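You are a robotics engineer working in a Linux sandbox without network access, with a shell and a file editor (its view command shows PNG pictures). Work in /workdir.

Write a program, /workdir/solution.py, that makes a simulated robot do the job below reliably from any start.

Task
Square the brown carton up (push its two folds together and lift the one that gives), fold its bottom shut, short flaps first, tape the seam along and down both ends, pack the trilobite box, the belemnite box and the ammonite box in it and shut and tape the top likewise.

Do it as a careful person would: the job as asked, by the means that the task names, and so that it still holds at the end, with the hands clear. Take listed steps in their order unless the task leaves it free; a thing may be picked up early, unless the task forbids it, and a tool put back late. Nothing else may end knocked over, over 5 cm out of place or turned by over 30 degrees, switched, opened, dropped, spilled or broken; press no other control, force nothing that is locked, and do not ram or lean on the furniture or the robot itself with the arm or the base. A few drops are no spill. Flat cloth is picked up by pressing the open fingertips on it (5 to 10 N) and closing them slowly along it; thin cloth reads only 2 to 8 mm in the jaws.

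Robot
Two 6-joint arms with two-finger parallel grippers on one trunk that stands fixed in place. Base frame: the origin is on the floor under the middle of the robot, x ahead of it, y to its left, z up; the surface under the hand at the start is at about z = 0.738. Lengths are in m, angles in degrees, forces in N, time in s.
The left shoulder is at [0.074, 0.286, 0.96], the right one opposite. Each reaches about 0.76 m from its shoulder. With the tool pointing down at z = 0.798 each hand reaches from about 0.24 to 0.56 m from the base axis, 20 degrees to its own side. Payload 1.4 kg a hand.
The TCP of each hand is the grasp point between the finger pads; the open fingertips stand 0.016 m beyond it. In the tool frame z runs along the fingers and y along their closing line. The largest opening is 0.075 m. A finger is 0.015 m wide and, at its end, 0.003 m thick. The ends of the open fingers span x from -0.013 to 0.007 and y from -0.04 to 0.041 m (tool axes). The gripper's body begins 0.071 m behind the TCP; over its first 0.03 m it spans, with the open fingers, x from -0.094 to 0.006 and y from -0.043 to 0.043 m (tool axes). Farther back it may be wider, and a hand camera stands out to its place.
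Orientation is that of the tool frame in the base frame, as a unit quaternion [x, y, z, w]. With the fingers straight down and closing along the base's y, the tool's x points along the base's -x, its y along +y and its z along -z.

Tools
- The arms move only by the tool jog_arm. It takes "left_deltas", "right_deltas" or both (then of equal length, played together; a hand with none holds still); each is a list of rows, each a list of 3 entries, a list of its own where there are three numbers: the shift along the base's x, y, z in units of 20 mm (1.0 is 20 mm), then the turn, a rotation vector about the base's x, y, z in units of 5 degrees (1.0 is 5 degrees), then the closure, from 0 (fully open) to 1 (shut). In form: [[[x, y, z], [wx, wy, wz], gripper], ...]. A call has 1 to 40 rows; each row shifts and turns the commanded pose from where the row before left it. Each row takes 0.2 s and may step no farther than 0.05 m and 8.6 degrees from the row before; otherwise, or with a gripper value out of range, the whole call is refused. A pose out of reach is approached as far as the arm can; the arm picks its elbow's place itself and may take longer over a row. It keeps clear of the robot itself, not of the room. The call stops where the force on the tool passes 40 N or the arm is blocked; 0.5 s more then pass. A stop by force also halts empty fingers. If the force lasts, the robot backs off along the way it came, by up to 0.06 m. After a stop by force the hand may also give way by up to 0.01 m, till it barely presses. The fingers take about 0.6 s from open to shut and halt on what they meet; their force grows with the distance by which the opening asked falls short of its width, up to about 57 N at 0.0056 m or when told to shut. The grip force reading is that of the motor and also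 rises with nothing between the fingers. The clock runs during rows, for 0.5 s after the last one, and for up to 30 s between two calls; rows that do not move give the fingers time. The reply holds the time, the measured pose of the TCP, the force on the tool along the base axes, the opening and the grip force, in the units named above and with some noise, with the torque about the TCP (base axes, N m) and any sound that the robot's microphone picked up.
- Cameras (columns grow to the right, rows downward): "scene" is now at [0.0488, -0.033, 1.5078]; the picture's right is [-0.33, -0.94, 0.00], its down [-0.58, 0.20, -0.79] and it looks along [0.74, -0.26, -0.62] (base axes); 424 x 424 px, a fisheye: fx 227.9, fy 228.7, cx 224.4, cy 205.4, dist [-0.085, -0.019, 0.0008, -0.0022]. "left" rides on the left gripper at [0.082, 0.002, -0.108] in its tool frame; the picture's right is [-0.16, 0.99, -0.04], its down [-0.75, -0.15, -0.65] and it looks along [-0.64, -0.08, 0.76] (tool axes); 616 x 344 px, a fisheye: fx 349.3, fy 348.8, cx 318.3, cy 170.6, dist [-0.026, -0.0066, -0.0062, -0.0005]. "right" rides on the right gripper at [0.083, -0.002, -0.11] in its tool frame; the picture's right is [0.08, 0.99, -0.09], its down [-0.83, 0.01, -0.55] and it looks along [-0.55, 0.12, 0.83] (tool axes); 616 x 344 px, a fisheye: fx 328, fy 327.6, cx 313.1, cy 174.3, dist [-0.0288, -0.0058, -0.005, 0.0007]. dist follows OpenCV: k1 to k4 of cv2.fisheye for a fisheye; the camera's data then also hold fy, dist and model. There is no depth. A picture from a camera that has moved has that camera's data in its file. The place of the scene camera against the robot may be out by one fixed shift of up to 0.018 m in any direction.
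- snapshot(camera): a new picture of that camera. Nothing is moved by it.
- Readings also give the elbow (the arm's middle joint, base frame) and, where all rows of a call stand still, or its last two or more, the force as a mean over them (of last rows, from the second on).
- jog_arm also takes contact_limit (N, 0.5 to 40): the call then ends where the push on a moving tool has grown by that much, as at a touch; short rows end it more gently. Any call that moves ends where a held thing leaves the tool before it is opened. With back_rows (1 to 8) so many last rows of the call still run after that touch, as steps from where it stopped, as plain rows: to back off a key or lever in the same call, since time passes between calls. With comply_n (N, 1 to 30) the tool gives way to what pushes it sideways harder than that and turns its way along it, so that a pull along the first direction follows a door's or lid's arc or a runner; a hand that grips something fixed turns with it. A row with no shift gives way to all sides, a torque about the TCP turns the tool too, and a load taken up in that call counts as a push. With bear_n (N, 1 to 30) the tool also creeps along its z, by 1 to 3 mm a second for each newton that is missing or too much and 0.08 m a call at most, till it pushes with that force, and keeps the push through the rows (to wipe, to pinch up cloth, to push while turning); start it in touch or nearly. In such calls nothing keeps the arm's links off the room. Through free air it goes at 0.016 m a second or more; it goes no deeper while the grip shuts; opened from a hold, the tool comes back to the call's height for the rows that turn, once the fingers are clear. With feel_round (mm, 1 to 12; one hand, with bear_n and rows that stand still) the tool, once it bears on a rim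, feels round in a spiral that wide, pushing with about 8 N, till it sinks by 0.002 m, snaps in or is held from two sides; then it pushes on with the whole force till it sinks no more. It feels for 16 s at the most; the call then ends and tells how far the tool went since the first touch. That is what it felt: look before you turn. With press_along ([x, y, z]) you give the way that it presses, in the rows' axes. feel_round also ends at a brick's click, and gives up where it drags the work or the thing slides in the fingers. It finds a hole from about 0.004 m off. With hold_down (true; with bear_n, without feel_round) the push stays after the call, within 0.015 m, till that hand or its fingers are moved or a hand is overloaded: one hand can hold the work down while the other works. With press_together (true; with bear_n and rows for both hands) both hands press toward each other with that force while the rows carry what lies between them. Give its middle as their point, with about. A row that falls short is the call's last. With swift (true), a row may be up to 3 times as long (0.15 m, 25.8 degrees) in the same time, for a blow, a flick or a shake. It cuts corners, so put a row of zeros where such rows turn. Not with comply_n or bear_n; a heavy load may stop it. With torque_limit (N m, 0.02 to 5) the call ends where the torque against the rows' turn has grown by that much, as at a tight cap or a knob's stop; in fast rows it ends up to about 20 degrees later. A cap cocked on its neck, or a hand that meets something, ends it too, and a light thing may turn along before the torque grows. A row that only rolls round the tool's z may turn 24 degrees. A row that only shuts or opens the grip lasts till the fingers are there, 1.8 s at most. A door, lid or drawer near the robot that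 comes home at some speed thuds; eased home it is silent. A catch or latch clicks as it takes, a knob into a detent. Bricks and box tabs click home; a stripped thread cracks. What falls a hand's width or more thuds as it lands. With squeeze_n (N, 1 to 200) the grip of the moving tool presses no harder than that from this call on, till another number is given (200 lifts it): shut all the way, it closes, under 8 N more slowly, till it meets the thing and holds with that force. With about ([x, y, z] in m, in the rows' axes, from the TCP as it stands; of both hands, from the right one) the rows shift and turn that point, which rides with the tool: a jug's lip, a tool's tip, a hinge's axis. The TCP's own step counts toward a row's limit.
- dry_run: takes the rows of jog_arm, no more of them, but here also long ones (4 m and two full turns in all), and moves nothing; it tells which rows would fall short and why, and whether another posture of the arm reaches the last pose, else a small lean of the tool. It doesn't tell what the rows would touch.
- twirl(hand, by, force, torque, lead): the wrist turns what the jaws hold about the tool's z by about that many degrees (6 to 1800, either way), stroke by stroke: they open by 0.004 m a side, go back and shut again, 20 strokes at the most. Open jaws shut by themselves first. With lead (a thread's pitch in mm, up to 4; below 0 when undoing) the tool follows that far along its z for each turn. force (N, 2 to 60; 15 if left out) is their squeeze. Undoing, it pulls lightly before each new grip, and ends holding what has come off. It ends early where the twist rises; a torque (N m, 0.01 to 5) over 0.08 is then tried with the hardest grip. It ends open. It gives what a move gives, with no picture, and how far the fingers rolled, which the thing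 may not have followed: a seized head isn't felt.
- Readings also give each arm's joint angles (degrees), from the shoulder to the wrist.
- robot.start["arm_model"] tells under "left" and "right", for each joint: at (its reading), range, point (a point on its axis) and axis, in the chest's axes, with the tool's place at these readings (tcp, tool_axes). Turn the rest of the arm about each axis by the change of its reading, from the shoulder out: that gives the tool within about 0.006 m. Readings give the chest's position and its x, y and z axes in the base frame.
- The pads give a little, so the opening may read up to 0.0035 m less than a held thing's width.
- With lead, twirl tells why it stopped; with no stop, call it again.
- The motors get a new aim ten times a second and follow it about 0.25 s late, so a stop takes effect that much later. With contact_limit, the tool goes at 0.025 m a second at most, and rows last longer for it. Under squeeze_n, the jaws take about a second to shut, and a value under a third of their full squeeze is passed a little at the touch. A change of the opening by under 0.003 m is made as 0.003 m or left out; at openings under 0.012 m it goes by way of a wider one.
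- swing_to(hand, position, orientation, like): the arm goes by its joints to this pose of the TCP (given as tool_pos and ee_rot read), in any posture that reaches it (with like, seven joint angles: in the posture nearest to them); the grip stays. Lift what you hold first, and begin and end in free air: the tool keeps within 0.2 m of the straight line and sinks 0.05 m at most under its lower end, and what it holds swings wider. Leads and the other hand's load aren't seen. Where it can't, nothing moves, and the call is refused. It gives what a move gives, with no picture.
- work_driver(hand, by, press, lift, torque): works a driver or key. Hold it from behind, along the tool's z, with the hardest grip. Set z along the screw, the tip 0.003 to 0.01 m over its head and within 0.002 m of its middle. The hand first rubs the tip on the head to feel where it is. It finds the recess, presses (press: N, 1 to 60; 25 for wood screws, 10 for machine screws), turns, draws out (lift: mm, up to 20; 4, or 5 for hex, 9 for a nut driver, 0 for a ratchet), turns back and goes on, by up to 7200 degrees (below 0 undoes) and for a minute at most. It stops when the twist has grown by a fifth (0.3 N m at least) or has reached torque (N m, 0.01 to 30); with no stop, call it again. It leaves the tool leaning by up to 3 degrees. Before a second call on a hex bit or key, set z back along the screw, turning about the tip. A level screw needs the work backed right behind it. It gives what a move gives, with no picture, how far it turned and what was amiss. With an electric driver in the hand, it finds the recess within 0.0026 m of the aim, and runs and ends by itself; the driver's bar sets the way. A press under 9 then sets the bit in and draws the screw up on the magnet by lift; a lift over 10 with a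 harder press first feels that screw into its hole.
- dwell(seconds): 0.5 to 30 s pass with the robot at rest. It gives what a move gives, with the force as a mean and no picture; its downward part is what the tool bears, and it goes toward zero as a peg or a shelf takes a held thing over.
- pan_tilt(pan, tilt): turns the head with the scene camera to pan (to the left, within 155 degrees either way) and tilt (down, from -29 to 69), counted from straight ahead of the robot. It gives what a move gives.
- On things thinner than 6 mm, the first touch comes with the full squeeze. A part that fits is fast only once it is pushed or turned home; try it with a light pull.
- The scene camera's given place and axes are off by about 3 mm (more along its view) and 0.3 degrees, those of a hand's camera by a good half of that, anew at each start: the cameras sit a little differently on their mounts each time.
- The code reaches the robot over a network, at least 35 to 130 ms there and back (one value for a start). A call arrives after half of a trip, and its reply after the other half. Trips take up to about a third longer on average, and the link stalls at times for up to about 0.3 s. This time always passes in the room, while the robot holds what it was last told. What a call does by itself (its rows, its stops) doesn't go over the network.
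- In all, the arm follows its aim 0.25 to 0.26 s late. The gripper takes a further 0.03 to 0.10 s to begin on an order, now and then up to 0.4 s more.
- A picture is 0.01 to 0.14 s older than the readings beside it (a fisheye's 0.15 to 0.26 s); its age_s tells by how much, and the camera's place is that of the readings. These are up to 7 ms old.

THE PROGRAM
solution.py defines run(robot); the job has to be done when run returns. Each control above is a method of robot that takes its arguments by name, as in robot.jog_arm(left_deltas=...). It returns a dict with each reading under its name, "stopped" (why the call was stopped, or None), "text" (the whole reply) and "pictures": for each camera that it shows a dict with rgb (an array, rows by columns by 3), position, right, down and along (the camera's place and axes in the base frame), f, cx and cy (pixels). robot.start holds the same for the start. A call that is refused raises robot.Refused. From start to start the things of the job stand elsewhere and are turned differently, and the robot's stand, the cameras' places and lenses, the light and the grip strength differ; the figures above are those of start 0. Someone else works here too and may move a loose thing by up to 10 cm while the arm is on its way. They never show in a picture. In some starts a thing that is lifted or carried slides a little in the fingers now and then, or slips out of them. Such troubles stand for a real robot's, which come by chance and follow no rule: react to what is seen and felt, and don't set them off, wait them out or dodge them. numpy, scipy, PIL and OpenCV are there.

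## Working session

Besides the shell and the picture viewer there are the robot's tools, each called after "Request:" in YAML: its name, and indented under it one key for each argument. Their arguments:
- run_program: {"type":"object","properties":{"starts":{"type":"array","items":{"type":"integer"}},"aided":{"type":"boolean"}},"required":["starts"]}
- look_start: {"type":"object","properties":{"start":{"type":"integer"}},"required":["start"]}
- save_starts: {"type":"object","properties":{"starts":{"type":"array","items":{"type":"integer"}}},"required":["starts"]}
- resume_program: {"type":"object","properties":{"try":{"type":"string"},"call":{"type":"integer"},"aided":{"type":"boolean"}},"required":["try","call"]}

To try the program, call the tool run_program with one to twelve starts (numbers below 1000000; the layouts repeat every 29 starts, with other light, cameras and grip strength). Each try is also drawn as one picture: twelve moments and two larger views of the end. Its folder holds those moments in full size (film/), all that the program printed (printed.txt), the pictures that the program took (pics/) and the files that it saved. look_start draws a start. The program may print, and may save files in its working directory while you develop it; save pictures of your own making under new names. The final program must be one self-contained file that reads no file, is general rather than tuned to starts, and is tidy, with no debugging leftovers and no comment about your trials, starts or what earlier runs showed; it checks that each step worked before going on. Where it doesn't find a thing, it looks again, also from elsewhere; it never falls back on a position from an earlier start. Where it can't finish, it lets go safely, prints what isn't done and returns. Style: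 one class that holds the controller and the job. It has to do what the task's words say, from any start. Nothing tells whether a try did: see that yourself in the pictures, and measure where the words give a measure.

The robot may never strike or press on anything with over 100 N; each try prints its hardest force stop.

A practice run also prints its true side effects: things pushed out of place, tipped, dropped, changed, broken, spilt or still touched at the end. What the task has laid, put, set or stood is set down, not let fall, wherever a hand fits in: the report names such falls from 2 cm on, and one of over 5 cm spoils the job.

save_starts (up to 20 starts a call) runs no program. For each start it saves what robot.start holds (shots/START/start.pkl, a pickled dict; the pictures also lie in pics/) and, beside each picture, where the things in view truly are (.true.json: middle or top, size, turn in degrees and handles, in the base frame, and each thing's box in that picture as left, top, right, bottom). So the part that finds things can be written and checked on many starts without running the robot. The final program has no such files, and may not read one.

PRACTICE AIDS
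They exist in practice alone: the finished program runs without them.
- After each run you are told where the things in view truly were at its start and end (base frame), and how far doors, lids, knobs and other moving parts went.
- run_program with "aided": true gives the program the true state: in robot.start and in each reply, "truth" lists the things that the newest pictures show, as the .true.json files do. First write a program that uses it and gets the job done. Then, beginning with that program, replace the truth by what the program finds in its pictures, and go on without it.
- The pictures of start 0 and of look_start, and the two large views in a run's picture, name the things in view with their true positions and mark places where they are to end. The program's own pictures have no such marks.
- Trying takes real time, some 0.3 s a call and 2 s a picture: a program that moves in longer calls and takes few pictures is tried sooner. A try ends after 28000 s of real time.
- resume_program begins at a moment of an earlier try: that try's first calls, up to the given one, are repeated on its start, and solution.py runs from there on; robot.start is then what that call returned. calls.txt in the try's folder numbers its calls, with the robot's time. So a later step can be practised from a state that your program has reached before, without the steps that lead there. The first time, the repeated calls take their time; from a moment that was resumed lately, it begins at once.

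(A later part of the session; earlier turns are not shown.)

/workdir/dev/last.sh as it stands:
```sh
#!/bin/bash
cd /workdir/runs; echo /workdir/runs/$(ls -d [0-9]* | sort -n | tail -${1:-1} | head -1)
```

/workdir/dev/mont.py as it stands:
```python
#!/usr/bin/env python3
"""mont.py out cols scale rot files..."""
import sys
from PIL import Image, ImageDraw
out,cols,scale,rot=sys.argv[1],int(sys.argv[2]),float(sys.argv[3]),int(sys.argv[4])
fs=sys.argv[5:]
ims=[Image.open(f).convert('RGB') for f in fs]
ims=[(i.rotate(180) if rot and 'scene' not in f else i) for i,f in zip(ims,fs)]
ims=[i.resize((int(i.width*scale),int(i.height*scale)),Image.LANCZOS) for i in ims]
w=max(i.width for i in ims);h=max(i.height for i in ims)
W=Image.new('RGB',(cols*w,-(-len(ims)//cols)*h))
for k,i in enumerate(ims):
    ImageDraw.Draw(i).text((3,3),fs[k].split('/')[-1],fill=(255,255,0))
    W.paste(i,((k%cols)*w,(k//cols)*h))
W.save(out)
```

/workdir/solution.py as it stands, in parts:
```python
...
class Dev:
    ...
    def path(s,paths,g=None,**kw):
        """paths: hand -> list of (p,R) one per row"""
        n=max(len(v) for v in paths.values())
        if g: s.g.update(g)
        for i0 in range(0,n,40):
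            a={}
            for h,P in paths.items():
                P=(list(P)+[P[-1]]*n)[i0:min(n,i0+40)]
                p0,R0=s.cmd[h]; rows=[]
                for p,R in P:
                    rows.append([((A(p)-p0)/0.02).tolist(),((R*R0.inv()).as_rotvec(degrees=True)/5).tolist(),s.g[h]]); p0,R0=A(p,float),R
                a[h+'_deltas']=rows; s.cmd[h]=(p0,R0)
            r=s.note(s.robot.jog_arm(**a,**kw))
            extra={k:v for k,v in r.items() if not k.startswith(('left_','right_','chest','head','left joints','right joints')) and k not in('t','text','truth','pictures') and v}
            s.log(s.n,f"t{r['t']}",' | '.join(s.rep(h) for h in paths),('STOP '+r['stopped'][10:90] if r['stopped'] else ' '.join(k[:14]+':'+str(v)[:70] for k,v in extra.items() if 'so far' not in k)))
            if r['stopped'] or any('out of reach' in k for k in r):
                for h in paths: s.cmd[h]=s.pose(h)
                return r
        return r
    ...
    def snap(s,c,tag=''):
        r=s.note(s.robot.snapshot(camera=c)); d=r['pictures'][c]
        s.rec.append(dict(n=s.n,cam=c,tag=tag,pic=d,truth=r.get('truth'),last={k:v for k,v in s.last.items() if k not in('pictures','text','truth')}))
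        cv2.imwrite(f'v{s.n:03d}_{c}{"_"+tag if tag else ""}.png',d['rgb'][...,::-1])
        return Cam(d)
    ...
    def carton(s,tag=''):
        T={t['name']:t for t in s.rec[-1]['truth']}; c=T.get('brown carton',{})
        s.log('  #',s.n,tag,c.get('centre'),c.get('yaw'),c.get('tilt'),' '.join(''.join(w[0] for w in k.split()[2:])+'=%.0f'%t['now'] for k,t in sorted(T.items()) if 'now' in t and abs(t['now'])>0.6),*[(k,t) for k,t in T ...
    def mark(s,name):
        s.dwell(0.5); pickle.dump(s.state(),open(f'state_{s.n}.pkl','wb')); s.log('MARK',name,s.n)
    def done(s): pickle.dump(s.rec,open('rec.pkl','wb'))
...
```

```bash
cd /workdir
mkdir -p src && cat > src/a_head.py <<'EOF'
import cv2
import numpy as np
from scipy.optimize import least_squares

# The arms: lengths in m, angles in degrees, torques in N m.
SIDE = {"left": -1.0, "right": 1.0}
UPPER_ARM, FOREARM, WRIST = 0.264, np.array([0.245, 0.0, 0.06]), 0.074
HAND = np.array([0.044, 0.0, 0.1663])
JOINT_LOW = np.array([-120, -40, 28, -85, 8, -116.0])
JOINT_HIGH = np.array([120, 112, 170, 85, 172, 116.0])
COMPLIANCE = np.array([0.72, 0.72, 0.72, 5.7, 5.7, 5.7])
FLEX = np.array([0.0, 0.06, 0.15, 0.45, 0.9, 0.9])
FRICTION = np.array([0.2, 1.1, 0.75, 0.75, 0.8, 0.6])
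TIP = np.array([-0.003, 0.0, 0.016])
TCP = np.zeros(3)
OPENING = 0.075
X, Y, Z = np.eye(3)


def rot(axis, degrees):
    """Rotation matrix (or an array of them) about a coordinate axis."""
    c, s = np.cos(np.radians(degrees)), np.sin(np.radians(degrees))
    i = "xyz".index(axis)
    j, k = (i + 1) % 3, (i + 2) % 3
    m = np.zeros(np.shape(degrees) + (3, 3))
    m[..., i, i], m[..., j, j], m[..., k, k], m[..., j, k], m[..., k, j] = 1, c, c, -s, s
    return m


DOWN = rot("y", 180)


def turn_by(vector):
    return cv2.Rodrigues(np.radians(np.asarray(vector, float)))[0]


def turn_of(matrix):
    return np.degrees(cv2.Rodrigues(matrix)[0].ravel())


def from_quaternion(q):
    length = np.linalg.norm(q[:3]) + 1e-12
    return turn_by(np.asarray(q[:3]) / length * np.degrees(2 * np.arctan2(length, q[3])))


def unit(v):
    return np.asarray(v, float) / np.linalg.norm(v, axis=-1, keepdims=True)


def wrap(degrees, period=360):
    return (degrees + period / 2) % period - period / 2


def heading(v):
    return np.degrees(np.arctan2(v[1], v[0]))


def shoulder(hand):
    return np.array([0.06, -0.3 * SIDE[hand], 0.96])


def inverse(hand, p, axes):
    """Joint angles for tool poses."""
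    side, fore = SIDE[hand], np.linalg.norm(FOREARM)
    w = p - axes @ HAND - shoulder(hand)
    yaw = np.degrees(np.arctan2(w[..., 1], w[..., 0]))
    m = rot("z", -yaw) @ axes @ rot("y", -90)
    pitch = np.arctan2(-m[..., 2, 0], m[..., 0, 0])
    r = np.hypot(w[..., 0], w[..., 1]) - 0.02 - WRIST * np.cos(pitch)
    z = w[..., 2] + WRIST * np.sin(pitch)
    cosine = (r * r + z * z - UPPER_ARM ** 2 - fore ** 2) / (2 * UPPER_ARM * fore)
    bend = np.arccos(np.clip(cosine, -1, 1))
    lift = np.degrees(np.arctan2(r, z) - np.arctan2(fore * np.sin(bend), UPPER_ARM + fore * np.cos(bend)))
    elbow = np.degrees(bend + np.arctan2(FOREARM[2], FOREARM[0]))
    return np.stack([side * yaw, lift, elbow, np.degrees(pitch) - lift - elbow + 90,
                     90 - side * np.degrees(np.arcsin(np.clip(m[..., 1, 0], -1, 1))),
                     side * np.degrees(np.arctan2(-m[..., 1, 2], m[..., 1, 1]))], -1)


def forward(hand, q):
    """Tool position and axes, with a point on each joint and its axis."""
    side = SIDE[hand]
    plane = rot("z", side * q[0])
    wrist = plane @ rot("y", q[1] + q[2] + q[3] - 90)
    axes = wrist @ rot("z", -side * (q[4] - 90)) @ rot("x", side * q[5]) @ rot("y", 90)
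    points = np.cumsum([shoulder(hand), 0.02 * plane[:, 0], plane @ rot("y", q[1]) @ Z * UPPER_ARM,
                        plane @ rot("y", q[1] + q[2] - 90) @ FOREARM, WRIST * wrist[:, 0], TCP], 0)
    hinges = np.array([side * Z, plane[:, 1], plane[:, 1], plane[:, 1], -side * wrist[:, 2], side * axes[:, 2]])
    return points[-1] + axes @ HAND, axes, points, hinges


def joint_margin(q):
    return np.minimum(q - JOINT_LOW, JOINT_HIGH - q).min(-1)


EOF
cat > src/m_motion.py <<'EOF'
class Packer:
    def __init__(self, robot):
        self.robot = robot
        self.reading = robot.start
        self.offset = {hand: np.zeros(6) for hand in SIDE}
        self.shift = {hand: np.zeros(3) for hand in SIDE}
        self.load = {hand: (0.0, TCP) for hand in SIDE}
        self.closure = {hand: 0.0 for hand in SIDE}
        self.sent, self.goal, self.slack, self.aim = {}, {}, {}, {}
        for hand in SIDE:
            self.resync(hand)

    # ------------------------------------------------------------------ motion

    def call(self, name, **arguments):
        reply = getattr(self.robot, name)(**arguments)
        if "left_tool_pos" in reply:
            self.reading = reply
        return reply

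    def joints(self, hand):
        return np.delete(np.array(self.reading[hand + "_joint angles"], float), 2)

    def width(self, hand):
        return self.reading[hand + "_grip_width"]

    def torques(self, hand, q, push=TCP, point=TIP):
        """Joint torques from the arm's own weight, and from its load and its push at a point of the tool."""
        p, axes, points, hinges = forward(hand, q)
        centres = np.array([points[1:3].mean(0), points[2:4].mean(0), points[4], points[4] + 0.035 * axes[:, 2],
                            p + axes @ [-0.04, 0, -0.09]])
        weights = np.triu(np.ones((6, 6)))[:, 1:] * [12.8, 9.8, 4.4, 3.4, 7.4]
        own = np.cross(weights @ centres - weights.sum(1)[:, None] * points, -Z)
        weight, centre = self.load[hand]
        outer = np.cross(p + axes @ centre - points, -weight * Z) - np.cross(p + axes @ point - points, push)
        return (own * hinges).sum(1), (outer * hinges).sum(1)

    def true_pose(self, hand, q):
        p, axes = forward(hand, q + self.offset[hand] + FLEX * sum(self.torques(hand, q)))[:2]
        return p + self.shift[hand], axes

    def pose(self, hand, point=TCP):
        """Where a point of the tool truly is, and the tool's axes."""
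        p, axes = self.true_pose(hand, self.joints(hand))
        return p + axes @ point, axes

    def aimed(self, hand, point=TCP):
        p, axes = self.aim[hand][:2]
        return p + axes @ point, axes

    def resync(self, hand):
        self.sent[hand] = np.array(self.reading[hand + "_tool_pos"]), from_quaternion(self.reading[hand + "_ee_rot"])
        self.goal[hand], self.slack[hand] = self.joints(hand), np.zeros(6)
        self.aim[hand] = (*self.pose(hand), np.zeros(3), TIP)

    def margin(self, hand, p, axes, point=TCP):
        """Degrees left to the nearest joint limit in these poses."""
        return joint_margin(inverse(hand, p - axes @ point - self.shift[hand], axes) - self.offset[hand])

    def wanted_joints(self, hand, aim):
        """The readings that belong to an aim, and how far the motors give under its forces."""
        q = inverse(hand, aim[0] - self.shift[hand], aim[1])
        own, outer = self.torques(hand, q, *aim[2:])
        return q - self.offset[hand] - FLEX * (own + outer), COMPLIANCE * outer

    def line(self, hand, stops, point=TIP, step=0.03, turn=6.0, start=None):
        """Aims, one per row, that lead a point of the tool straight through (position, axes[, push]) stops."""
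        aims = [start or self.aim[hand]]
        for stop in stops:
            p0, axes0, push0 = aims[-1][:3]
            p0 = p0 + axes0 @ point
            spin = turn_of(stop[1] @ axes0.T)
            push = stop[2] if len(stop) > 2 else TCP
            count = int(max(np.linalg.norm(stop[0] - p0) / step, np.linalg.norm(spin) / turn,
                            np.linalg.norm(push - push0) / 3) - 1e-6) + 1
            for t in np.arange(1, count + 1) / count:
                axes = turn_by(spin * t) @ axes0
                aims.append((p0 + (stop[0] - p0) * t - axes @ point, axes, push0 + (push - push0) * t, point))
        return aims[1:]

    def arc(self, hand, p, axes, point=TIP, pace=6.0):
        """Aims that lead to a pose by evenly turning joints, with a soft start and end."""
        q0 = inverse(hand, self.aim[hand][0] - self.shift[hand], self.aim[hand][1])
        q1 = inverse(hand, p - axes @ point - self.shift[hand], axes)
        count = int(np.abs((q1 - q0) * [1.3, 1.3, 1, 1, 1, 0.9]).max() / pace) + 2
        t = np.arange(1, count + 1) / count
        poses = [forward(hand, q0 + (q1 - q0) * k)[:2] for k in t - np.sin(2 * np.pi * t) / 14]
        return [(p + self.shift[hand], axes, TCP, point) for p, axes in poses]

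    def command(self, hand, aim):
        """The pose to send for an aim: past it by what the joints give and by their friction."""
        q, give = self.wanted_joints(hand, aim)
        goal = q - give
        change = goal - self.goal[hand]
        self.slack[hand] += np.minimum(np.abs(change) / 0.25, 1) * (np.sign(change) * FRICTION - self.slack[hand])
        self.goal[hand], self.aim[hand] = goal, aim
        return forward(hand, np.clip(goal + self.slack[hand], JOINT_LOW, JOINT_HIGH))[:2]

    def play(self, paths, **options):
        """Run the hands' aims together; False if the robot stopped short."""
        rows = {hand: [] for hand in paths}
        for i in range(max(map(len, paths.values()))):
            steps = {}
            for hand, path in paths.items():
                p, axes = self.command(hand, path[min(i, len(path) - 1)])
                steps[hand] = (p - self.sent[hand][0]) / 0.02, turn_of(axes @ self.sent[hand][1].T) / 5
                self.sent[hand] = p, axes
            parts = int(max(max(np.linalg.norm(d) / 2.45, np.linalg.norm(w) / 1.69) for d, w in steps.values())) + 1
            for hand, (d, w) in steps.items():
                rows[hand] += [[(d / parts).tolist(), (w / parts).tolist(), float(self.closure[hand])]] * parts
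        for i in range(0, len(rows[hand]), 40):
            reply = self.call("jog_arm", **{hand + "_deltas": rows[hand][i:i + 40] for hand in paths}, **options)
            if reply["stopped"] or any("out of reach" in key for key in reply):
                for hand in paths:
                    self.resync(hand)
                return False
        return True

    def move(self, hand, *stops, point=TIP, step=0.03, turn=6.0, **options):
        return self.play({hand: self.line(hand, stops, point, step, turn)}, **options)

    def nudge(self, hand, by, push=TCP, point=TIP, **options):
        p, axes = self.aimed(hand, point)
        return self.move(hand, (p + by, axes, push), point=point, **options)

    def swing(self, hand, p, axes, point=TIP, pace=6.0):
        return self.play({hand: self.arc(hand, p, axes, point, pace)})

    def jaws(self, hand, opening, **options):
        self.closure[hand] = float(np.clip(1 - opening / OPENING, 0, 1))
        self.play({hand: [self.aim[hand]]}, **options)

    def miss(self, hand, point=TIP):
        return self.pose(hand, point)[0] - self.aimed(hand, point)[0]

    def settle(self, *hands, point=TIP, within=0.0015, tries=3):
        """Work off what friction leaves between aim and pose, in free air."""
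        for _ in range(tries):
            late = [hand for hand in hands if np.linalg.norm(self.miss(hand, point)) > within]
            if not late:
                return
            for hand in late:
                error = self.wanted_joints(hand, self.aim[hand])[0] - self.joints(hand)
                slack = self.slack[hand]
                onward = np.where(error * slack > 0, slack + error * [1, 1, 1, 0.6, 0.6, 0.6], np.sign(error) * FRICTION * 0.8)
                self.slack[hand] = np.where(np.abs(error) > [0.1, 0.1, 0.12, 0.2, 0.2, 0.4], np.clip(onward, -3, 3), slack)
            self.play({hand: [self.aim[hand]] for hand in late})

EOF
cat > dev/dev2.py <<'EOF'


import pickle, glob, time
A=np.array
def r3(v,n=3): return str(np.round(np.asarray(v,float),n).tolist()).replace('.0,',',').replace('.0]',']').replace(', ',',').replace('-0,','0,').replace('-0]','0]')
CAL={5:{'left':[.35,-.77,-.95,5.32,-.08,0,21.66,1.77,-5.4],'right':[-.06,-.97,-.31,.89,-.14,0,5.47,.22,0]},
     17:{'left':[.75,-.61,.15,-3.87,1.37,0,-13.93,-2.06,3.39],'right':[0,-1,-.88,3.01,.96,0,12.94,5.02,-.71]}}
class Dev(Packer):
    def __init__(s,robot,run=None,n=None):
        s.n=0; s.truth={}; s.quiet=False
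        super().__init__(robot)
        if run: s.__dict__.update(pickle.load(open(glob.glob(f'/workdir/runs/{run}*/state_{n}.pkl')[0],'rb')))
        s.logf=open('log.txt','w'); s.rec=[]; s.tag=''
        for t in robot.start.get('truth') or []: s.truth[t['name']]=t
    def log(s,*a): print(*a,file=s.logf,flush=True)
    def call(s,name,**a):
        r=super().call(name,**a); s.n+=1
        for t in r.get('truth') or []: s.truth[t['name']]=t
        if name=='snapshot':
            c=a['camera']; d=r['pictures'][c]
            s.rec.append(dict(n=s.n,cam=c,tag=s.tag,pic=d,truth=dict(s.truth),q={h:s.joints(h) for h in SIDE},w={h:s.width(h) for h in SIDE},pose={h:s.pose(h) for h in SIDE},reading={k:v for k,v in s.reading.items() if k not in('pictures','text','truth')}))
            cv2.imwrite(f'v{s.n:03d}_{c}{"_"+s.tag if s.tag else ""}.png',d['rgb'][...,::-1])
        if name=='jog_arm':
            ex=' '.join(k[:24]+':'+str(v)[:60] for k,v in r.items() if not k.startswith(('left_','right_','chest','head','left joints','right joints')) and k not in('t','text','truth','pictures','stopped') and v and 'so far' not in k)
            s.extra=('STOP '+r['stopped'][10:110] if r['stopped'] else '')+ex
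        return r
    def play(s,paths,**o):
        aims={h:p[-1] for h,p in paths.items()}; m={h:min(s.margin(h,a[0],a[1]) for a in p) for h,p in paths.items()}
        ok=super().play(paths,**o)
        if not s.quiet or s.extra: s.log(s.n,f"t{s.reading['t']:.0f}",' | '.join(f"{h[0]} {r3(s.pose(h,a[3])[0]*1e3,0)} e{r3((s.pose(h,a[3])[0]-a[0]-a[1]@a[3])*1e3,0)} F{r3(s.reading[h+'_ft_force'],0)} w{s.width(h)*1e3:.0f} q{r3(s.joints(h),0)}"+(f' MARGIN{m[h]:.0f}' if m[h]<0 else '') for h,a in aims.items()),s.extra)
        return ok
    def cal(s,st):
        for h in SIDE: s.offset[h]=A(CAL[st][h][:6]); s.shift[h]=A(CAL[st][h][6:])/1e3; s.aim[h]=(*s.pose(h),np.zeros(3),TIP)
    def see(s,tag='',*cams):
        s.tag=str(tag)
        for c in cams or ('scene',): s.call('snapshot',camera=c)
        s.tag=''; s.tell(tag)
    def tell(s,tag=''):
        T=s.truth; c=T.get('brown carton',{})
        s.log('  #',s.n,tag,r3(c.get('centre',[0])),c.get('yaw'),c.get('tilt'),' '.join(''.join(w[0] for w in k.split()[2:])+'=%.0f'%t['now'] for k,t in sorted(T.items()) if 'now' in t and abs(t['now'])>0.6 and 'back wall' not in k and 'right wall' not in k),*[{a:b for a,b in t.items() if a!='box'} for k,t in T.items() if 'tape' in k and k!='red tape gun'])
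    def mark(s,name=''):
        s.call('dwell',seconds=0.5); pickle.dump({k:v for k,v in s.__dict__.items() if k not in('robot','reading','logf','rec')},open(f'state_{s.n}.pkl','wb')); s.log('MARK',name,s.n)
    def done(s): pickle.dump(s.rec,open('rec.pkl','wb'))
    def watch(s,h,T,view,dist,zmin=0.80):
        """hand pose from which its camera sees T"""
        cp,cv=A([.082,0,-.109]),unit([-.35,0,.93]); view=unit(view); ax=np.cross(cv,view); R0=turn_by(unit(ax)*np.degrees(np.arccos(cv@view))); best=None
        for roll in range(0,360,10):
            R=turn_by(view*roll)@R0; p=A(T)-R@(cp+cv*dist); m=s.margin(h,p,R)
            if p[2]>zmin and (best is None or m>best[0]): best=(m,p,R)
        s.swing(h,best[1],best[2],point=TCP)
EOF
cat > dev/mk2.sh <<'EOF'
#!/bin/bash
cd /workdir; (cat src/*.py dev/dev2.py; cat) > solution.py; python3 -c "import solution"
EOF
chmod +x dev/mk2.sh
cat > dev/lg <<'EOF'
#!/bin/bash
cd $(/workdir/dev/last.sh ${2:-1}); sed -E 's/ q\[[^]]*\]//g' log.txt | grep -E "${1:-.}" | cut -c1-220; tail -n 4 printed.txt | cut -c1-300
EOF
cat > /tmp/t.py <<'EOF'
import sys,pickle; sys.path.insert(0,'/workdir')
from solution import *
np.set_printoptions(precision=2,suppress=True,linewidth=170)
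P=Packer.__new__(Packer)
for st in (5,6,17):
    m,chest,data=pickle.load(open(f'/workdir/runs/014_start{st}/data.pkl','rb'))
    for h in SIDE:
        D=[e for e in data if e['h']==h and not e['stopped']]; P.load={h:(1.1,A([0,0,.01]))}
        Q=A([e['b']['q'] for e in D]); B=A([e['b']['box']['centre'] for e in D]); G=A([sum(P.torques(h,q)) for q in Q])
        def f(x):
            o=[]
            for q,g,b in zip(Q,G,B):
                p,R=forward(h,q+np.r_[x[:5],0]+FLEX*g)[:2]; o.append((p+x[5:8]/1e3+R@x[8:]/1e3-b)*1e3)
            return np.ravel(o)
        r=least_squares(f,np.zeros(11),loss='soft_l1'); x=r.x; P.load={h:(0,TCP)}; P.offset={h:np.r_[x[:5],0]}; P.shift={h:x[5:8]/1e3}; q0=np.delete(m[h]['at'],2)
        print(st,h,r3(np.r_[x[:5],0,x[5:8]],2),r.fun.std().round(2),'at start',(P.true_pose(h,q0)[0]-forward(h,q0)[0])*1e3)
EOF
dev/mk2.sh </dev/null; python3 /tmp/t.py
```

```text
5 left [0.32,-1.31,-0.24,4.69,-0.11,0,21.82,1.66,-4.79] 1.18 at start [ 2.09 -7.27  1.57]
5 right [-0.08,-0.52,-0.54,0.96,-0.19,0,4.95,0.05,1.36] 1.04 at start [ 0.04 -0.02  2.03]
6 left [-0.42,-0.96,-0.4,-0.06,-1.16,0,1.74,2.2,-0.3] 0.86 at start [0.98 0.34 0.61]
6 right [0.31,0.66,-1.46,-2.79,1.63,0,-14.75,2.24,8.74] 2.68 at start [0.91 1.63 5.03]
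17 left [0.7,-0.44,-0.66,-3.81,1.35,0,-14.71,-2.37,3.67] 1.1 at start [-0.49  4.77  1.98]
17 right [0.04,-0.23,-0.9,3.25,0.99,0,12.61,4.4,-0.32] 1.29 at start [ 1.02 -1.86  1.84]
```

```bash
cd /workdir && python3 - <<'EOF'
import re
s=open('dev/dev2.py').read()
a=s.index('CAL={'); b=s.index('class Dev')
s=s[:a]+"""CAL={5:{'left':[0.32,-1.31,-0.24,4.69,-0.11,0,21.82,1.66,-4.79],'right':[-0.08,-0.52,-0.54,0.96,-0.19,0,4.95,0.05,1.36]},
     17:{'left':[0.7,-0.44,-0.66,-3.81,1.35,0,-14.71,-2.37,3.67],'right':[0.04,-0.23,-0.9,3.25,0.99,0,12.61,4.4,-0.32]}}
"""+s[b:]
open('dev/dev2.py','w').write(s)
EOF
dev/mk2.sh <<'EOF'
def run(robot):
    d=Dev(robot); d.cal(17); h='right'
    d.call('pan_tilt',pan=-35,tilt=58); d.see()
    g=d.truth['red tape gun']; c=A(g['centre']); G=rot('z',g['yaw']); d.log(g)
    CG=A([.03,0,0])
    def take(c,G,u,B):
        R=G@B; o=A([u,-.0175,-.002]); p=c+G@o
        d.swing(h,p+.07*Z,R,TCP); d.move(h,(p,R),point=TCP,step=.012); d.settle(h); d.jaws(h,0)
        d.load[h]=(3.5,B.T@(CG-o)); return o
    BA=rot('y',-12)@DOWN; o=take(c,G,-.062,BA)
    d.nudge(h,.02*Z,step=.006); d.see('up'); d.log(d.truth['red tape gun'],r3(d.pose(h,BA.T@-o)[0]))
    G2=rot('z',45); c2=c+[0,-.02,0]
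    d.move(h,(c2+.02*Z,G2@BA),(c2,G2@BA),point=BA.T@-o,step=.006,turn=4)
    d.load[h]=(0,TCP); d.nudge(h,0*Z); d.jaws(h,.06); d.nudge(h,.09*Z); d.see('turned')
    g=d.truth['red tape gun']; c=A(g['centre']); G=rot('z',g['yaw']); d.log(g)
    BB=rot('y',-5)@DOWN@rot('z',180); o=take(c,G,-.045,BB); d.see('gripB','right')
    d.nudge(h,.12*Z,step=.01); d.see('up'); d.log(d.truth['red tape gun'],r3(d.pose(h,BB.T@-o)[0]))
    d.o,d.BB=o,BB; d.roller=BB.T@(A([.141,-.05,0])-o)
    R=rot('z',105+180)@rot('y',40)@rot('x',90)@BB
    d.watch('left',[.47,-.27,.76],[.1,-1,-.45],.3)
    d.swing(h,A([.47,-.27,.82]),R,d.roller,pace=3.5); d.settle(h,point=d.roller,within=.004)
    d.call('pan_tilt',pan=-20,tilt=58); d.see('over','scene','left','right'); d.log(d.truth['red tape gun'],r3(d.pose(h,BB.T@-o)[0]))
    d.mark(); d.done()
EOF
```

```text
(no output)
```

Request:
run_program:
  starts: [17]
  aided: true

```text
start 17: the program ran to its end; ended at 54 s after 32 calls; force stops 0; side effects: loan gun is still touched; picture: runs/015_start17/film.png
truly, at the start (base frame, m): brown carton middle [0.4, -0.171, 0.749], turned -100.0 degrees; trilobite box middle [0.297, 0.035, 0.773], turned 91.0 degrees; brown carton inside top [0.361, -0.163, 0.821], turned -100.0 degrees; belemnite box middle [0.461, 0.043, 0.773], turned -99.0 degrees; ammonite box middle [0.377, 0.035, 0.773], turned 169.0 degrees; brown carton front bottom flap middle [0.32, -0.156, 0.749], turned to 0.0 degrees (shut 90.0, open 0.0); brown carton left bottom flap middle [0.329, -0.127, 0.755], turned to 0.0 degrees (shut 90.0, open 0.0); brown carton back bottom flap middle [0.295, -0.294, 0.758], turned to 0.0 degrees (shut 90.0, open 0.0); brown carton left wall middle [0.405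, -0.141, 0.755], turned to 2.0 degrees (shut 90.0, open 0.0); brown carton back wall middle [0.375, -0.308, 0.758], turned to 178.0 degrees (shut 90.0, open 0.0); brown carton front top flap middle [0.48, -0.185, 0.749], turned to 0.0 degrees (shut 90.0, open 0.0); brown carton left top flap middle [0.481, -0.155, 0.755], turned to 0.0 degrees (shut 90.0, open 0.0); brown carton back top flap middle [0.455, -0.323, 0.758], turned to 0.0 degrees (shut 90.0, open 0.0); loan board middle [0.377, 0.035, 0.753], turned 90.0 degrees; carton leaflet middle [0.721, -0.25, 0.88], turned -82.0 degrees; red tape gun middle [0.407, -0.552, 0.776], turned -6.0 degrees
truly, at the end (base frame, m): brown carton middle [0.4, -0.171, 0.749], turned -100.0 degrees; trilobite box middle [0.297, 0.035, 0.773], turned 91.0 degrees; brown carton inside top [0.361, -0.163, 0.821], turned -100.0 degrees; belemnite box middle [0.461, 0.043, 0.773], turned -99.0 degrees; ammonite box middle [0.377, 0.035, 0.773], turned 169.0 degrees; red tape gun middle [0.429, -0.226, 0.965], turned -106.0 degrees; brown carton left wall middle [0.405, -0.141, 0.755], turned to 2.0 degrees (shut 90.0, open 0.0); brown carton left top flap middle [0.481, -0.155, 0.755], turned to -0.0 degrees (shut 90.0, open 0.0); brown carton front top flap middle [0.48, -0.185, 0.749], turned to 0.0 degrees (shut 90.0, open 0.0); brown carton left bottom flap middle [0.329, -0.127, 0.755], turned to -0.0 degrees (shut 90.0, open 0.0); brown carton front bottom flap middle [0.32, -0.156, 0.749], turned to 0.0 degrees (shut 90.0, open 0.0); loan board middle [0.377, 0.035, 0.753], turned 90.0 degrees; brown carton back wall middle [0.375, -0.308, 0.758], turned to 178.0 degrees (shut 90.0, open 0.0); brown carton back top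 flap middle [0.455, -0.323, 0.758], turned to 0.5 degrees (shut 90.0, open 0.0); brown carton back bottom flap middle [0.295, -0.294, 0.758], turned to 0.0 degrees (shut 90.0, open 0.0); carton leaflet middle [0.721, -0.25, 0.88], turned -82.0 degrees
truly, parts that move: brown carton front bottom flap turns from 90 (shut) to 0 (open) degrees: 0 at the start, 0 to 0 on the way, 0 at the end; brown carton left bottom flap turns from 90 (shut) to 0 (open) degrees: 0 at the start, 0 to 0 on the way, -0 at the end; brown carton back bottom flap turns from 90 (shut) to 0 (open) degrees: 0 at the start, 0 to 0 on the way, 0 at the end; brown carton left wall turns from 90 (shut) to 0 (open) degrees: 2 at the start, 2 to 2 on the way, 2 at the end; brown carton back wall turns from 90 (shut) to 0 (open) degrees: 178 at the start, 178 to 178 on the way, 178 at the end; brown carton front top flap turns from 90 (shut) to 0 (open) degrees: 0 at the start, 0 to 0 on the way, 0 at the end; brown carton left top flap turns from 90 (shut) to 0 (open) degrees: 0 at the start, 0 to 0 on the way, -0 at the end; brown carton back top flap turns from 90 (shut) to 0 (open) degrees: 0 at the start, 0 to 0.5 on the way, 0.5 at the end
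```

```bash
cd /workdir && dev/lg | sed -E "s/'(size|box|handles|foot_top_z)': \[+[^]]*\]+,? ?//g"; python3 dev/mont.py /tmp/a.png 3 0.8 1 $(dev/last.sh)/v*{gripB,over}*.png
```

```text
  # 2  [0.4,-0.171,0.749] -100.0 0 lw=2
{'name': 'red tape gun', 'centre': [0.407, -0.552, 0.776], 'yaw': -6.0, 'tilt': 0, }
3 t5 r [341,-561,843] e[-3,2,-1] F[1,0,2] w75 
4 t7 r [339,-560,772] e[-4,3,-2] F[0,0,0] w75 
5 t8 r [344,-562,774] e[1,1,0] F[-2,3,1] w75 
6 t9 r [345,-563,773] e[2,0,-1] F[-2,2,1] w22 
7 t11 r [348,-559,773] e[-1,4,-6] F[-1,0,-6] w22 
  # 8 up [0.4,-0.171,0.749] -100.0 0 lw=2
{'name': 'red tape gun', 'centre': [0.405, -0.548, 0.79], 'yaw': -5.0, 'tilt': 1, } [0.406,-0.547,0.789]
9 t15 r [406,-572,777] e[-1,0,1] F[1,0,-2] w22 
10 t16 r [381,-624,759] e[1,0,0] F[1,1,2] w22 
11 t17 r [381,-623,760] e[1,1,1] F[0,0,0] w60 
12 t19 r [385,-628,853] e[5,-4,4] F[1,0,-1] w60 
  # 13 turned [0.4,-0.171,0.749] -100.0 0 lw=2
{'name': 'red tape gun', 'centre': [0.409, -0.57, 0.776], 'yaw': 46.0, 'tilt': 0, }
14 t26 r [390,-613,843] e[0,2,-1] F[0,2,1] w60 
15 t28 r [388,-612,774] e[-3,3,0] F[0,1,2] w60 
16 t29 r [390,-612,773] e[-1,2,-1] F[-2,4,1] w60 
17 t30 r [390,-614,773] e[0,1,-1] F[-3,4,2] w60 
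18 t31 r [391,-614,773] e[0,0,-1] F[-2,5,2] w22 
  # 19 gripB [0.4,-0.171,0.749] -100.0 0 lw=2
20 t34 r [389,-615,870] e[-1,1,-7] F[1,-1,-6] w22 
  # 21 up [0.4,-0.171,0.749] -100.0 0 lw=2
{'name': 'red tape gun', 'centre': [0.407, -0.571, 0.889], 'yaw': 47.0, 'tilt': 0, } [0.409,-0.57,0.889]
22 t39 l [436,-133,860] e[-3,-1,0] F[-5,4,0] w75 
24 t49 r [459,-303,822] e[-11,-33,2] F[11,-4,-5] w22 
25 t50 r [454,-301,825] e[-16,-31,5] F[10,-7,-3] w22 
26 t50 r [456,-300,827] e[-14,-30,7] F[6,-11,-2] w22 
27 t51 r [458,-300,827] e[-12,-30,7] F[6,-11,1] w22 
  # 31 over [0.4,-0.171,0.749] -100.0 0 lw=2
{'name': 'red tape gun', 'centre': [0.429, -0.226, 0.965], 'yaw': -106.0, 'tilt': 82, } [0.446,-0.226,0.958]
MARK  32
```

View /tmp/a.png

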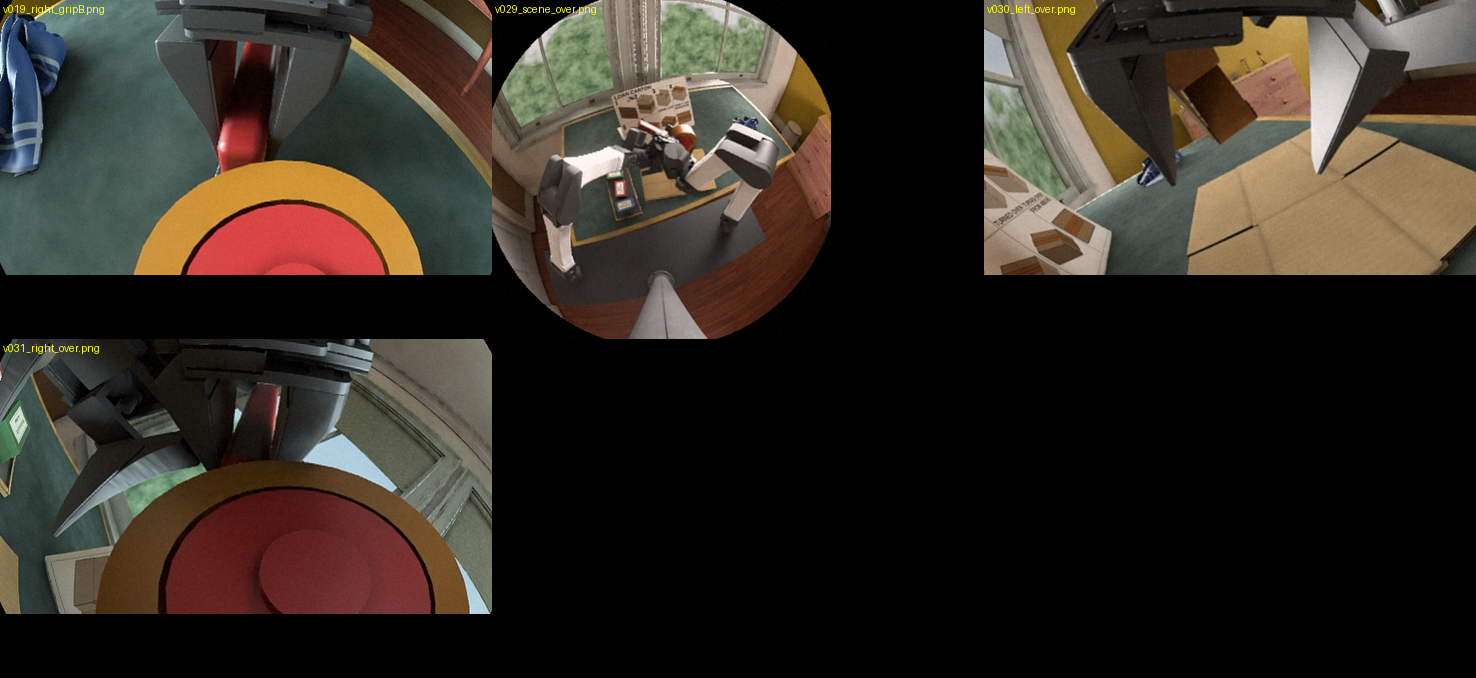

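```bash
cd /workdir && cat >> dev/dev2.py <<'EOF'
    def gun(s):
        g=s.truth['red tape gun']
        if hasattr(s,'BB'):
            p,R=s.pose('right'); c=R.T@(A(g['centre'])-p); u=unit(R.T@(A(g['centre'])-A(g['handles'][0]))) if 'handles' in g else Z
            s.log('  gun',r3(g['centre']),g['yaw'],g['tilt'],'off',r3((s.BB@c+s.o)*1e3,0),'dir',r3(s.BB@u,2))
        return A(g['centre']),rot('z',g['yaw'])
    def get_gun(d):
        h='right'; CG=A([.03,0,0]); d.quiet=True
        d.call('pan_tilt',pan=-35,tilt=58); d.see(); c,G=d.gun()
        def take(c,G,u,B):
            R=G@B; o=A([u,-.0175,-.005]); p=c+G@o
            d.swing(h,p+.07*Z,R,TCP); d.move(h,(p,R),point=TCP,step=.012); d.settle(h); d.jaws(h,0)
            d.load[h]=(4.5,B.T@(CG-o)); return o
        BA=rot('y',-12)@DOWN; o=take(c,G,-.062,BA)
        d.nudge(h,.02*Z,step=.006)
        G2=rot('z',45); c2=c+[0,-.02,0]
        d.move(h,(c2+.02*Z,G2@BA),(c2,G2@BA),point=BA.T@-o,step=.006,turn=4)
        d.load[h]=(0,TCP); d.nudge(h,0*Z); d.jaws(h,.06); d.nudge(h,.09*Z); d.see('turned'); c,G=d.gun()
        BB=rot('y',-5)@DOWN@rot('z',180); o=take(c,G,-.045,BB)
        d.o,d.BB=o,BB; d.roller=BB.T@(A([.141,-.05,0])-o); d.gun()
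        d.nudge(h,.12*Z,step=.01); d.see('up'); d.gun(); d.quiet=False
EOF
dev/mk2.sh <<'EOF'
def run(robot):
    d=Dev(robot); d.cal(17); h='right'
    d.get_gun()
    R=lambda al:rot('z',100+180)@rot('y',al)@rot('x',90)@d.BB
    d.watch('left',[.47,-.3,.76],[-.05,-1,-.3],.48,zmin=.83)
    P=A([.48,-.36,.772]); t=rot('z',100)@X
    d.swing(h,P+.06*Z,R(45),d.roller,pace=3.5); d.settle(h,point=d.roller,within=.004)
    d.call('pan_tilt',pan=-25,tilt=58); d.see('over','scene','left'); d.gun()
    d.mark()
    d.move(h,(P,R(45)),(P,R(45),-3*Z),point=d.roller,step=.006); d.see('down','scene','left'); d.gun()
    for k in (.03,.06,.12):
        d.move(h,(P+k*t,R(45),-3*Z),point=d.roller,step=.006); d.see('pull','scene','left'); d.gun()
    d.mark()
    d.move(h,(P+k*t+.03*Z,R(45)),point=d.roller,step=.006); d.see('lift','scene','left'); d.gun()
    d.done()
EOF
```

```text
(no output)
```

Request:
run_program:
  starts: [17]
  aided: true

```text
start 17: the program ran to its end; ended at 62 s after 42 calls; force stops 0; side effects: loan gun is still touched; picture: runs/016_start17/film.png
truly, at the start (base frame, m): brown carton middle [0.4, -0.171, 0.749], turned -100.0 degrees; trilobite box middle [0.297, 0.035, 0.773], turned 91.0 degrees; brown carton inside top [0.361, -0.163, 0.821], turned -100.0 degrees; belemnite box middle [0.461, 0.043, 0.773], turned -99.0 degrees; ammonite box middle [0.377, 0.035, 0.773], turned 169.0 degrees; brown carton front bottom flap middle [0.32, -0.156, 0.749], turned to 0.0 degrees (shut 90.0, open 0.0); brown carton left bottom flap middle [0.329, -0.127, 0.755], turned to 0.0 degrees (shut 90.0, open 0.0); brown carton back bottom flap middle [0.295, -0.294, 0.758], turned to 0.0 degrees (shut 90.0, open 0.0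); brown carton left wall middle [0.405, -0.141, 0.755], turned to 2.0 degrees (shut 90.0, open 0.0); brown carton back wall middle [0.375, -0.308, 0.758], turned to 178.0 degrees (shut 90.0, open 0.0); brown carton front top flap middle [0.48, -0.185, 0.749], turned to 0.0 degrees (shut 90.0, open 0.0); brown carton left top flap middle [0.481, -0.155, 0.755], turned to 0.0 degrees (shut 90.0, open 0.0); brown carton back top flap middle [0.455, -0.323, 0.758], turned to 0.0 degrees (shut 90.0, open 0.0); loan board middle [0.377, 0.035, 0.753], turned 90.0 degrees; carton leaflet middle [0.721, -0.25, 0.88], turned -82.0 degrees; red tape gun middle [0.407, -0.552, 0.776], turned -6.0 degrees
truly, at the end (base frame, m): brown carton middle [0.4, -0.171, 0.749], turned -100.0 degrees; trilobite box middle [0.297, 0.035, 0.773], turned 91.0 degrees; brown carton inside top [0.361, -0.163, 0.821], turned -100.0 degrees; belemnite box middle [0.461, 0.043, 0.773], turned -99.0 degrees; ammonite box middle [0.377, 0.035, 0.773], turned 169.0 degrees; red tape gun middle [0.44, -0.179, 0.947], turned -87.0 degrees; loan board middle [0.377, 0.035, 0.753], turned 90.0 degrees; brown carton left top flap middle [0.481, -0.155, 0.755], turned to -0.0 degrees (shut 90.0, open 0.0); brown carton left wall middle [0.405, -0.141, 0.755], turned to 2.0 degrees (shut 90.0, open 0.0); brown carton front top flap middle [0.48, -0.185, 0.749], turned to 0.0 degrees (shut 90.0, open 0.0); brown carton left bottom flap middle [0.329, -0.127, 0.755], turned to -0.0 degrees (shut 90.0, open 0.0); brown carton front bottom flap middle [0.32, -0.156, 0.749], turned to 0.0 degrees (shut 90.0, open 0.0); brown carton back wall middle [0.375, -0.308, 0.758], turned to 178.0 degrees (shut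 90.0, open 0.0); brown carton back top flap middle [0.455, -0.323, 0.758], turned to 0.5 degrees (shut 90.0, open 0.0); brown carton back bottom flap middle [0.295, -0.294, 0.758], turned to 0.0 degrees (shut 90.0, open 0.0); carton leaflet middle [0.721, -0.25, 0.88], turned -82.0 degrees
truly, parts that move: brown carton front bottom flap turns from 90 (shut) to 0 (open) degrees: 0 at the start, 0 to 0 on the way, 0 at the end; brown carton left bottom flap turns from 90 (shut) to 0 (open) degrees: 0 at the start, 0 to 0 on the way, -0 at the end; brown carton back bottom flap turns from 90 (shut) to 0 (open) degrees: 0 at the start, 0 to 0 on the way, 0 at the end; brown carton left wall turns from 90 (shut) to 0 (open) degrees: 2 at the start, 2 to 2 on the way, 2 at the end; brown carton back wall turns from 90 (shut) to 0 (open) degrees: 178 at the start, 178 to 178 on the way, 178 at the end; brown carton front top flap turns from 90 (shut) to 0 (open) degrees: 0 at the start, 0 to 0 on the way, 0 at the end; brown carton left top flap turns from 90 (shut) to 0 (open) degrees: 0 at the start, 0 to 0 on the way, -0 at the end; brown carton back top flap turns from 90 (shut) to 0 (open) degrees: 0 at the start, 0 to 0.5 on the way, 0.5 at the end
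```

```bash
cd /workdir && dev/lg; python3 dev/mont.py /tmp/a.png 3 0.8 1 $(dev/last.sh)/v*left*.png
```

```text
  # 2  [0.4,-0.171,0.749] -100.0 0 lw=2
  # 14 turned [0.4,-0.171,0.749] -100.0 0 lw=2
  gun [0.408,-0.566,0.777] 48.0 0 off [0,1,5] dir [0.98,0.2,0.01]
  # 20 up [0.4,-0.171,0.749] -100.0 0 lw=2
  gun [0.408,-0.566,0.894] 48.0 0 off [-3,2,3] dir [0.98,0.21,0.01]
21 t39 l [464,27,893] e[-3,2,1] F[0,0,2] w75 
22 t48 r [479,-363,832] e[-1,-3,0] F[4,-1,-5] w22 
  # 25 over [0.4,-0.171,0.749] -100.0 0 lw=2
  gun [0.462,-0.298,0.978] -87.0 88 off [-7,4,7] dir [0.97,0.21,0.09]
MARK  26
27 t53 r [460,-371,756] e[-20,-11,-16] F[0,0,4] w22 MARGIN-2 
  # 29 down [0.4,-0.171,0.753] -100.0 2 lw=2
  gun [0.454,-0.3,0.898] -92.0 82 off [-8,6,8] dir [0.97,0.21,0.09]
30 t55 r [459,-342,758] e[-16,-12,-14] F[-2,-3,2] w22 MARGIN-2 
  # 32 pull [0.4,-0.171,0.753] -100.0 2 lw=2
  gun [0.451,-0.273,0.9] -91.0 83 off [-7,6,8] dir [0.97,0.21,0.08]
33 t56 r [456,-313,759] e[-14,-12,-13] F[-2,-3,1] w22 MARGIN-1 
  # 35 pull [0.4,-0.171,0.753] -100.0 2 lw=2
  gun [0.446,-0.244,0.902] -91.0 83 off [-7,6,8] dir [0.97,0.21,0.08]
36 t59 r [453,-244,763] e[-6,-2,-9] F[-1,-1,-2] w22 MARGIN-0 
  # 38 pull [0.4,-0.171,0.749] -100.0 0 lw=2
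  gun [0.438,-0.181,0.906] -88.0 86 off [-6,5,7] dir [0.97,0.22,0.08]
MARK  39
40 t62 r [462,-242,807] e[3,0,5] F[1,-1,-6] w22 
  # 42 lift [0.4,-0.171,0.749] -100.0 0 lw=2
  gun [0.44,-0.179,0.947] -86.0 88 off [-5,2,8] dir [0.97,0.21,0.09]
```

View /tmp/a.png

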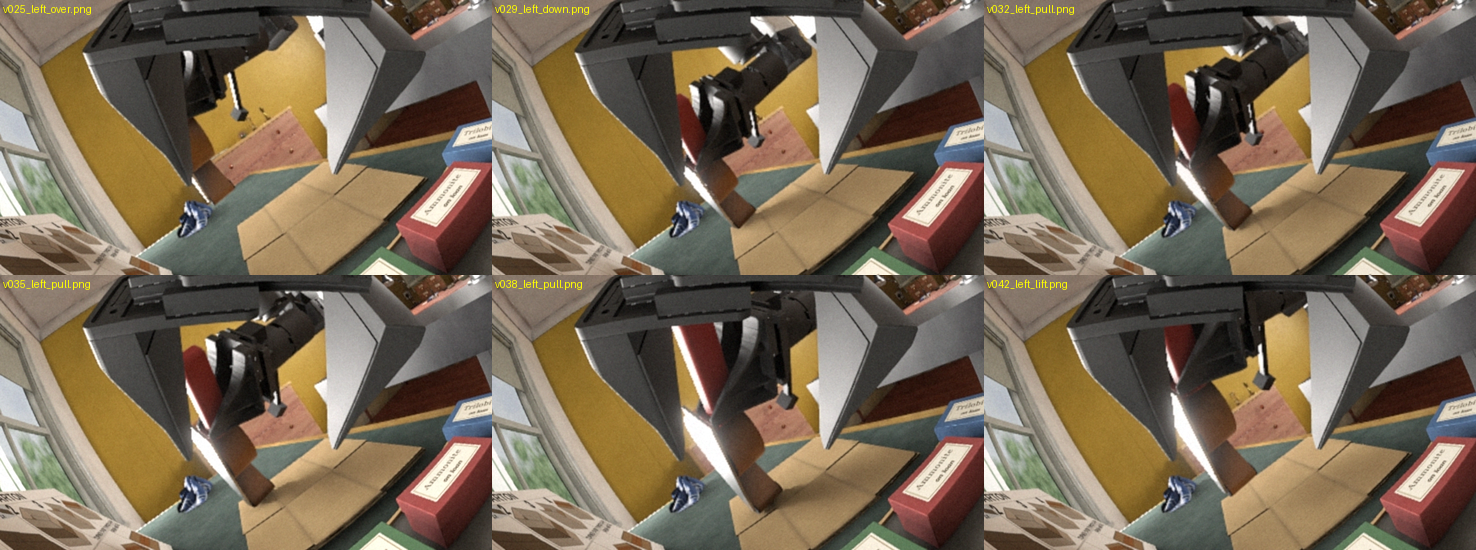

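```bash
cd /workdir && dev/mk2.sh <<'EOF'
def run(robot):
    d=Dev(robot,'016',39); h='right'
    d.nudge(h,.05*Z,point=d.roller,step=.01)
    BB=rot('y',5)@d.BB; d.BB=BB; d.o=d.o+[.006,-.004,-.003]; d.roller=BB.T@(A([.141,-.05,0])-d.o); d.see(); d.gun()
    R=lambda al:rot('z',105+180)@rot('y',al)@rot('x',90)@d.BB
    P=A([.50,-.25,.769]); t=rot('z',105)@X
    d.move(h,(P+.03*Z,R(60)),point=d.roller,step=.01,turn=3); d.gun()
    d.watch('left',[.48,-.2,.77],[-.15,-1,-.5],.30,zmin=.81)
    d.see('over','left'); d.mark()
    d.move(h,(P,R(60)),(P,R(60),-9*Z),point=d.roller,step=.006); d.see('down','scene','left'); d.gun()
    for k in (.02,.04,.07):
        d.move(h,(P+k*t,R(60),-9*Z),point=d.roller,step=.004); d.see('pull','scene','left'); d.gun()
    d.mark()
    d.move(h,(P+k*t,R(60)),(P+k*t+.03*Z,R(60)),point=d.roller,step=.006); d.see('lift','scene','left'); d.gun()
    d.done()
EOF
```

```text
(no output)
```

Request:
resume_program:
  try: "016_start17"
  call: 39
  aided: true

```text
start 17: the program ran to its end; ended at 79 s after 22 calls; force stops 0; side effects: loan gun is still touched; picture: runs/017_start17/film.png
truly, at the start (base frame, m): brown carton middle [0.4, -0.171, 0.749], turned -100.0 degrees; trilobite box middle [0.297, 0.035, 0.773], turned 91.0 degrees; brown carton inside top [0.361, -0.163, 0.821], turned -100.0 degrees; belemnite box middle [0.461, 0.043, 0.773], turned -99.0 degrees; ammonite box middle [0.377, 0.035, 0.773], turned 169.0 degrees; brown carton front bottom flap middle [0.32, -0.156, 0.749], turned to 0.0 degrees (shut 90.0, open 0.0); brown carton left bottom flap middle [0.329, -0.127, 0.755], turned to 0.0 degrees (shut 90.0, open 0.0); brown carton back bottom flap middle [0.295, -0.294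, 0.758], turned to 0.0 degrees (shut 90.0, open 0.0); brown carton left wall middle [0.405, -0.141, 0.755], turned to 2.0 degrees (shut 90.0, open 0.0); brown carton back wall middle [0.375, -0.308, 0.758], turned to 178.0 degrees (shut 90.0, open 0.0); brown carton front top flap middle [0.48, -0.185, 0.749], turned to 0.0 degrees (shut 90.0, open 0.0); brown carton left top flap middle [0.481, -0.155, 0.755], turned to 0.0 degrees (shut 90.0, open 0.0); brown carton back top flap middle [0.455, -0.323, 0.758], turned to 0.0 degrees (shut 90.0, open 0.0); loan board middle [0.377, 0.035, 0.753], turned 90.0 degrees; carton leaflet middle [0.721, -0.25, 0.88], turned -82.0 degrees; red tape gun middle [0.407, -0.552, 0.776], turned -6.0 degrees
truly, at the end (base frame, m): brown carton middle [0.4, -0.171, 0.749], turned -100.0 degrees; trilobite box middle [0.297, 0.035, 0.773], turned 91.0 degrees; brown carton inside top [0.361, -0.163, 0.821], turned -100.0 degrees; belemnite box middle [0.461, 0.043, 0.773], turned -99.0 degrees; ammonite box middle [0.377, 0.035, 0.773], turned 169.0 degrees; red tape gun middle [0.473, -0.159, 0.952], turned -74.0 degrees; brown carton left top flap middle [0.481, -0.155, 0.755], turned to 0.4 degrees (shut 90.0, open 0.0); brown carton left wall middle [0.405, -0.141, 0.755], turned to 2.0 degrees (shut 90.0, open 0.0); brown carton front top flap middle [0.48, -0.185, 0.749], turned to -0.0 degrees (shut 90.0, open 0.0); loan board middle [0.377, 0.035, 0.753], turned 90.0 degrees; brown carton left bottom flap middle [0.329, -0.127, 0.755], turned to -0.0 degrees (shut 90.0, open 0.0); brown carton front bottom flap middle [0.32, -0.156, 0.749], turned to 0.1 degrees (shut 90.0, open 0.0); brown carton back top flap middle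 [0.455, -0.323, 0.758], turned to 0.5 degrees (shut 90.0, open 0.0); carton leaflet middle [0.721, -0.25, 0.88], turned -82.0 degrees; brown carton back wall middle [0.375, -0.308, 0.758], turned to 178.0 degrees (shut 90.0, open 0.0); brown carton back bottom flap middle [0.295, -0.293, 0.758], turned to 0.0 degrees (shut 90.0, open 0.0)
truly, parts that move: brown carton front bottom flap turns from 90 (shut) to 0 (open) degrees: 0 at the start, 0 to 0.1 on the way, 0.1 at the end; brown carton left bottom flap turns from 90 (shut) to 0 (open) degrees: 0 at the start, 0 to 0 on the way, -0 at the end; brown carton back bottom flap turns from 90 (shut) to 0 (open) degrees: 0 at the start, 0 to 0 on the way, 0 at the end; brown carton left wall turns from 90 (shut) to 0 (open) degrees: 2 at the start, 2 to 2 on the way, 2 at the end; brown carton back wall turns from 90 (shut) to 0 (open) degrees: 178 at the start, 178 to 178 on the way, 178 at the end; brown carton front top flap turns from 90 (shut) to 0 (open) degrees: 0 at the start, 0 to 0.2 on the way, -0 at the end; brown carton left top flap turns from 90 (shut) to 0 (open) degrees: 0 at the start, 0 to 0.5 on the way, 0.4 at the end; brown carton back top flap turns from 90 (shut) to 0 (open) degrees: 0 at the start, 0 to 0.6 on the way, 0.5 at the end
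```

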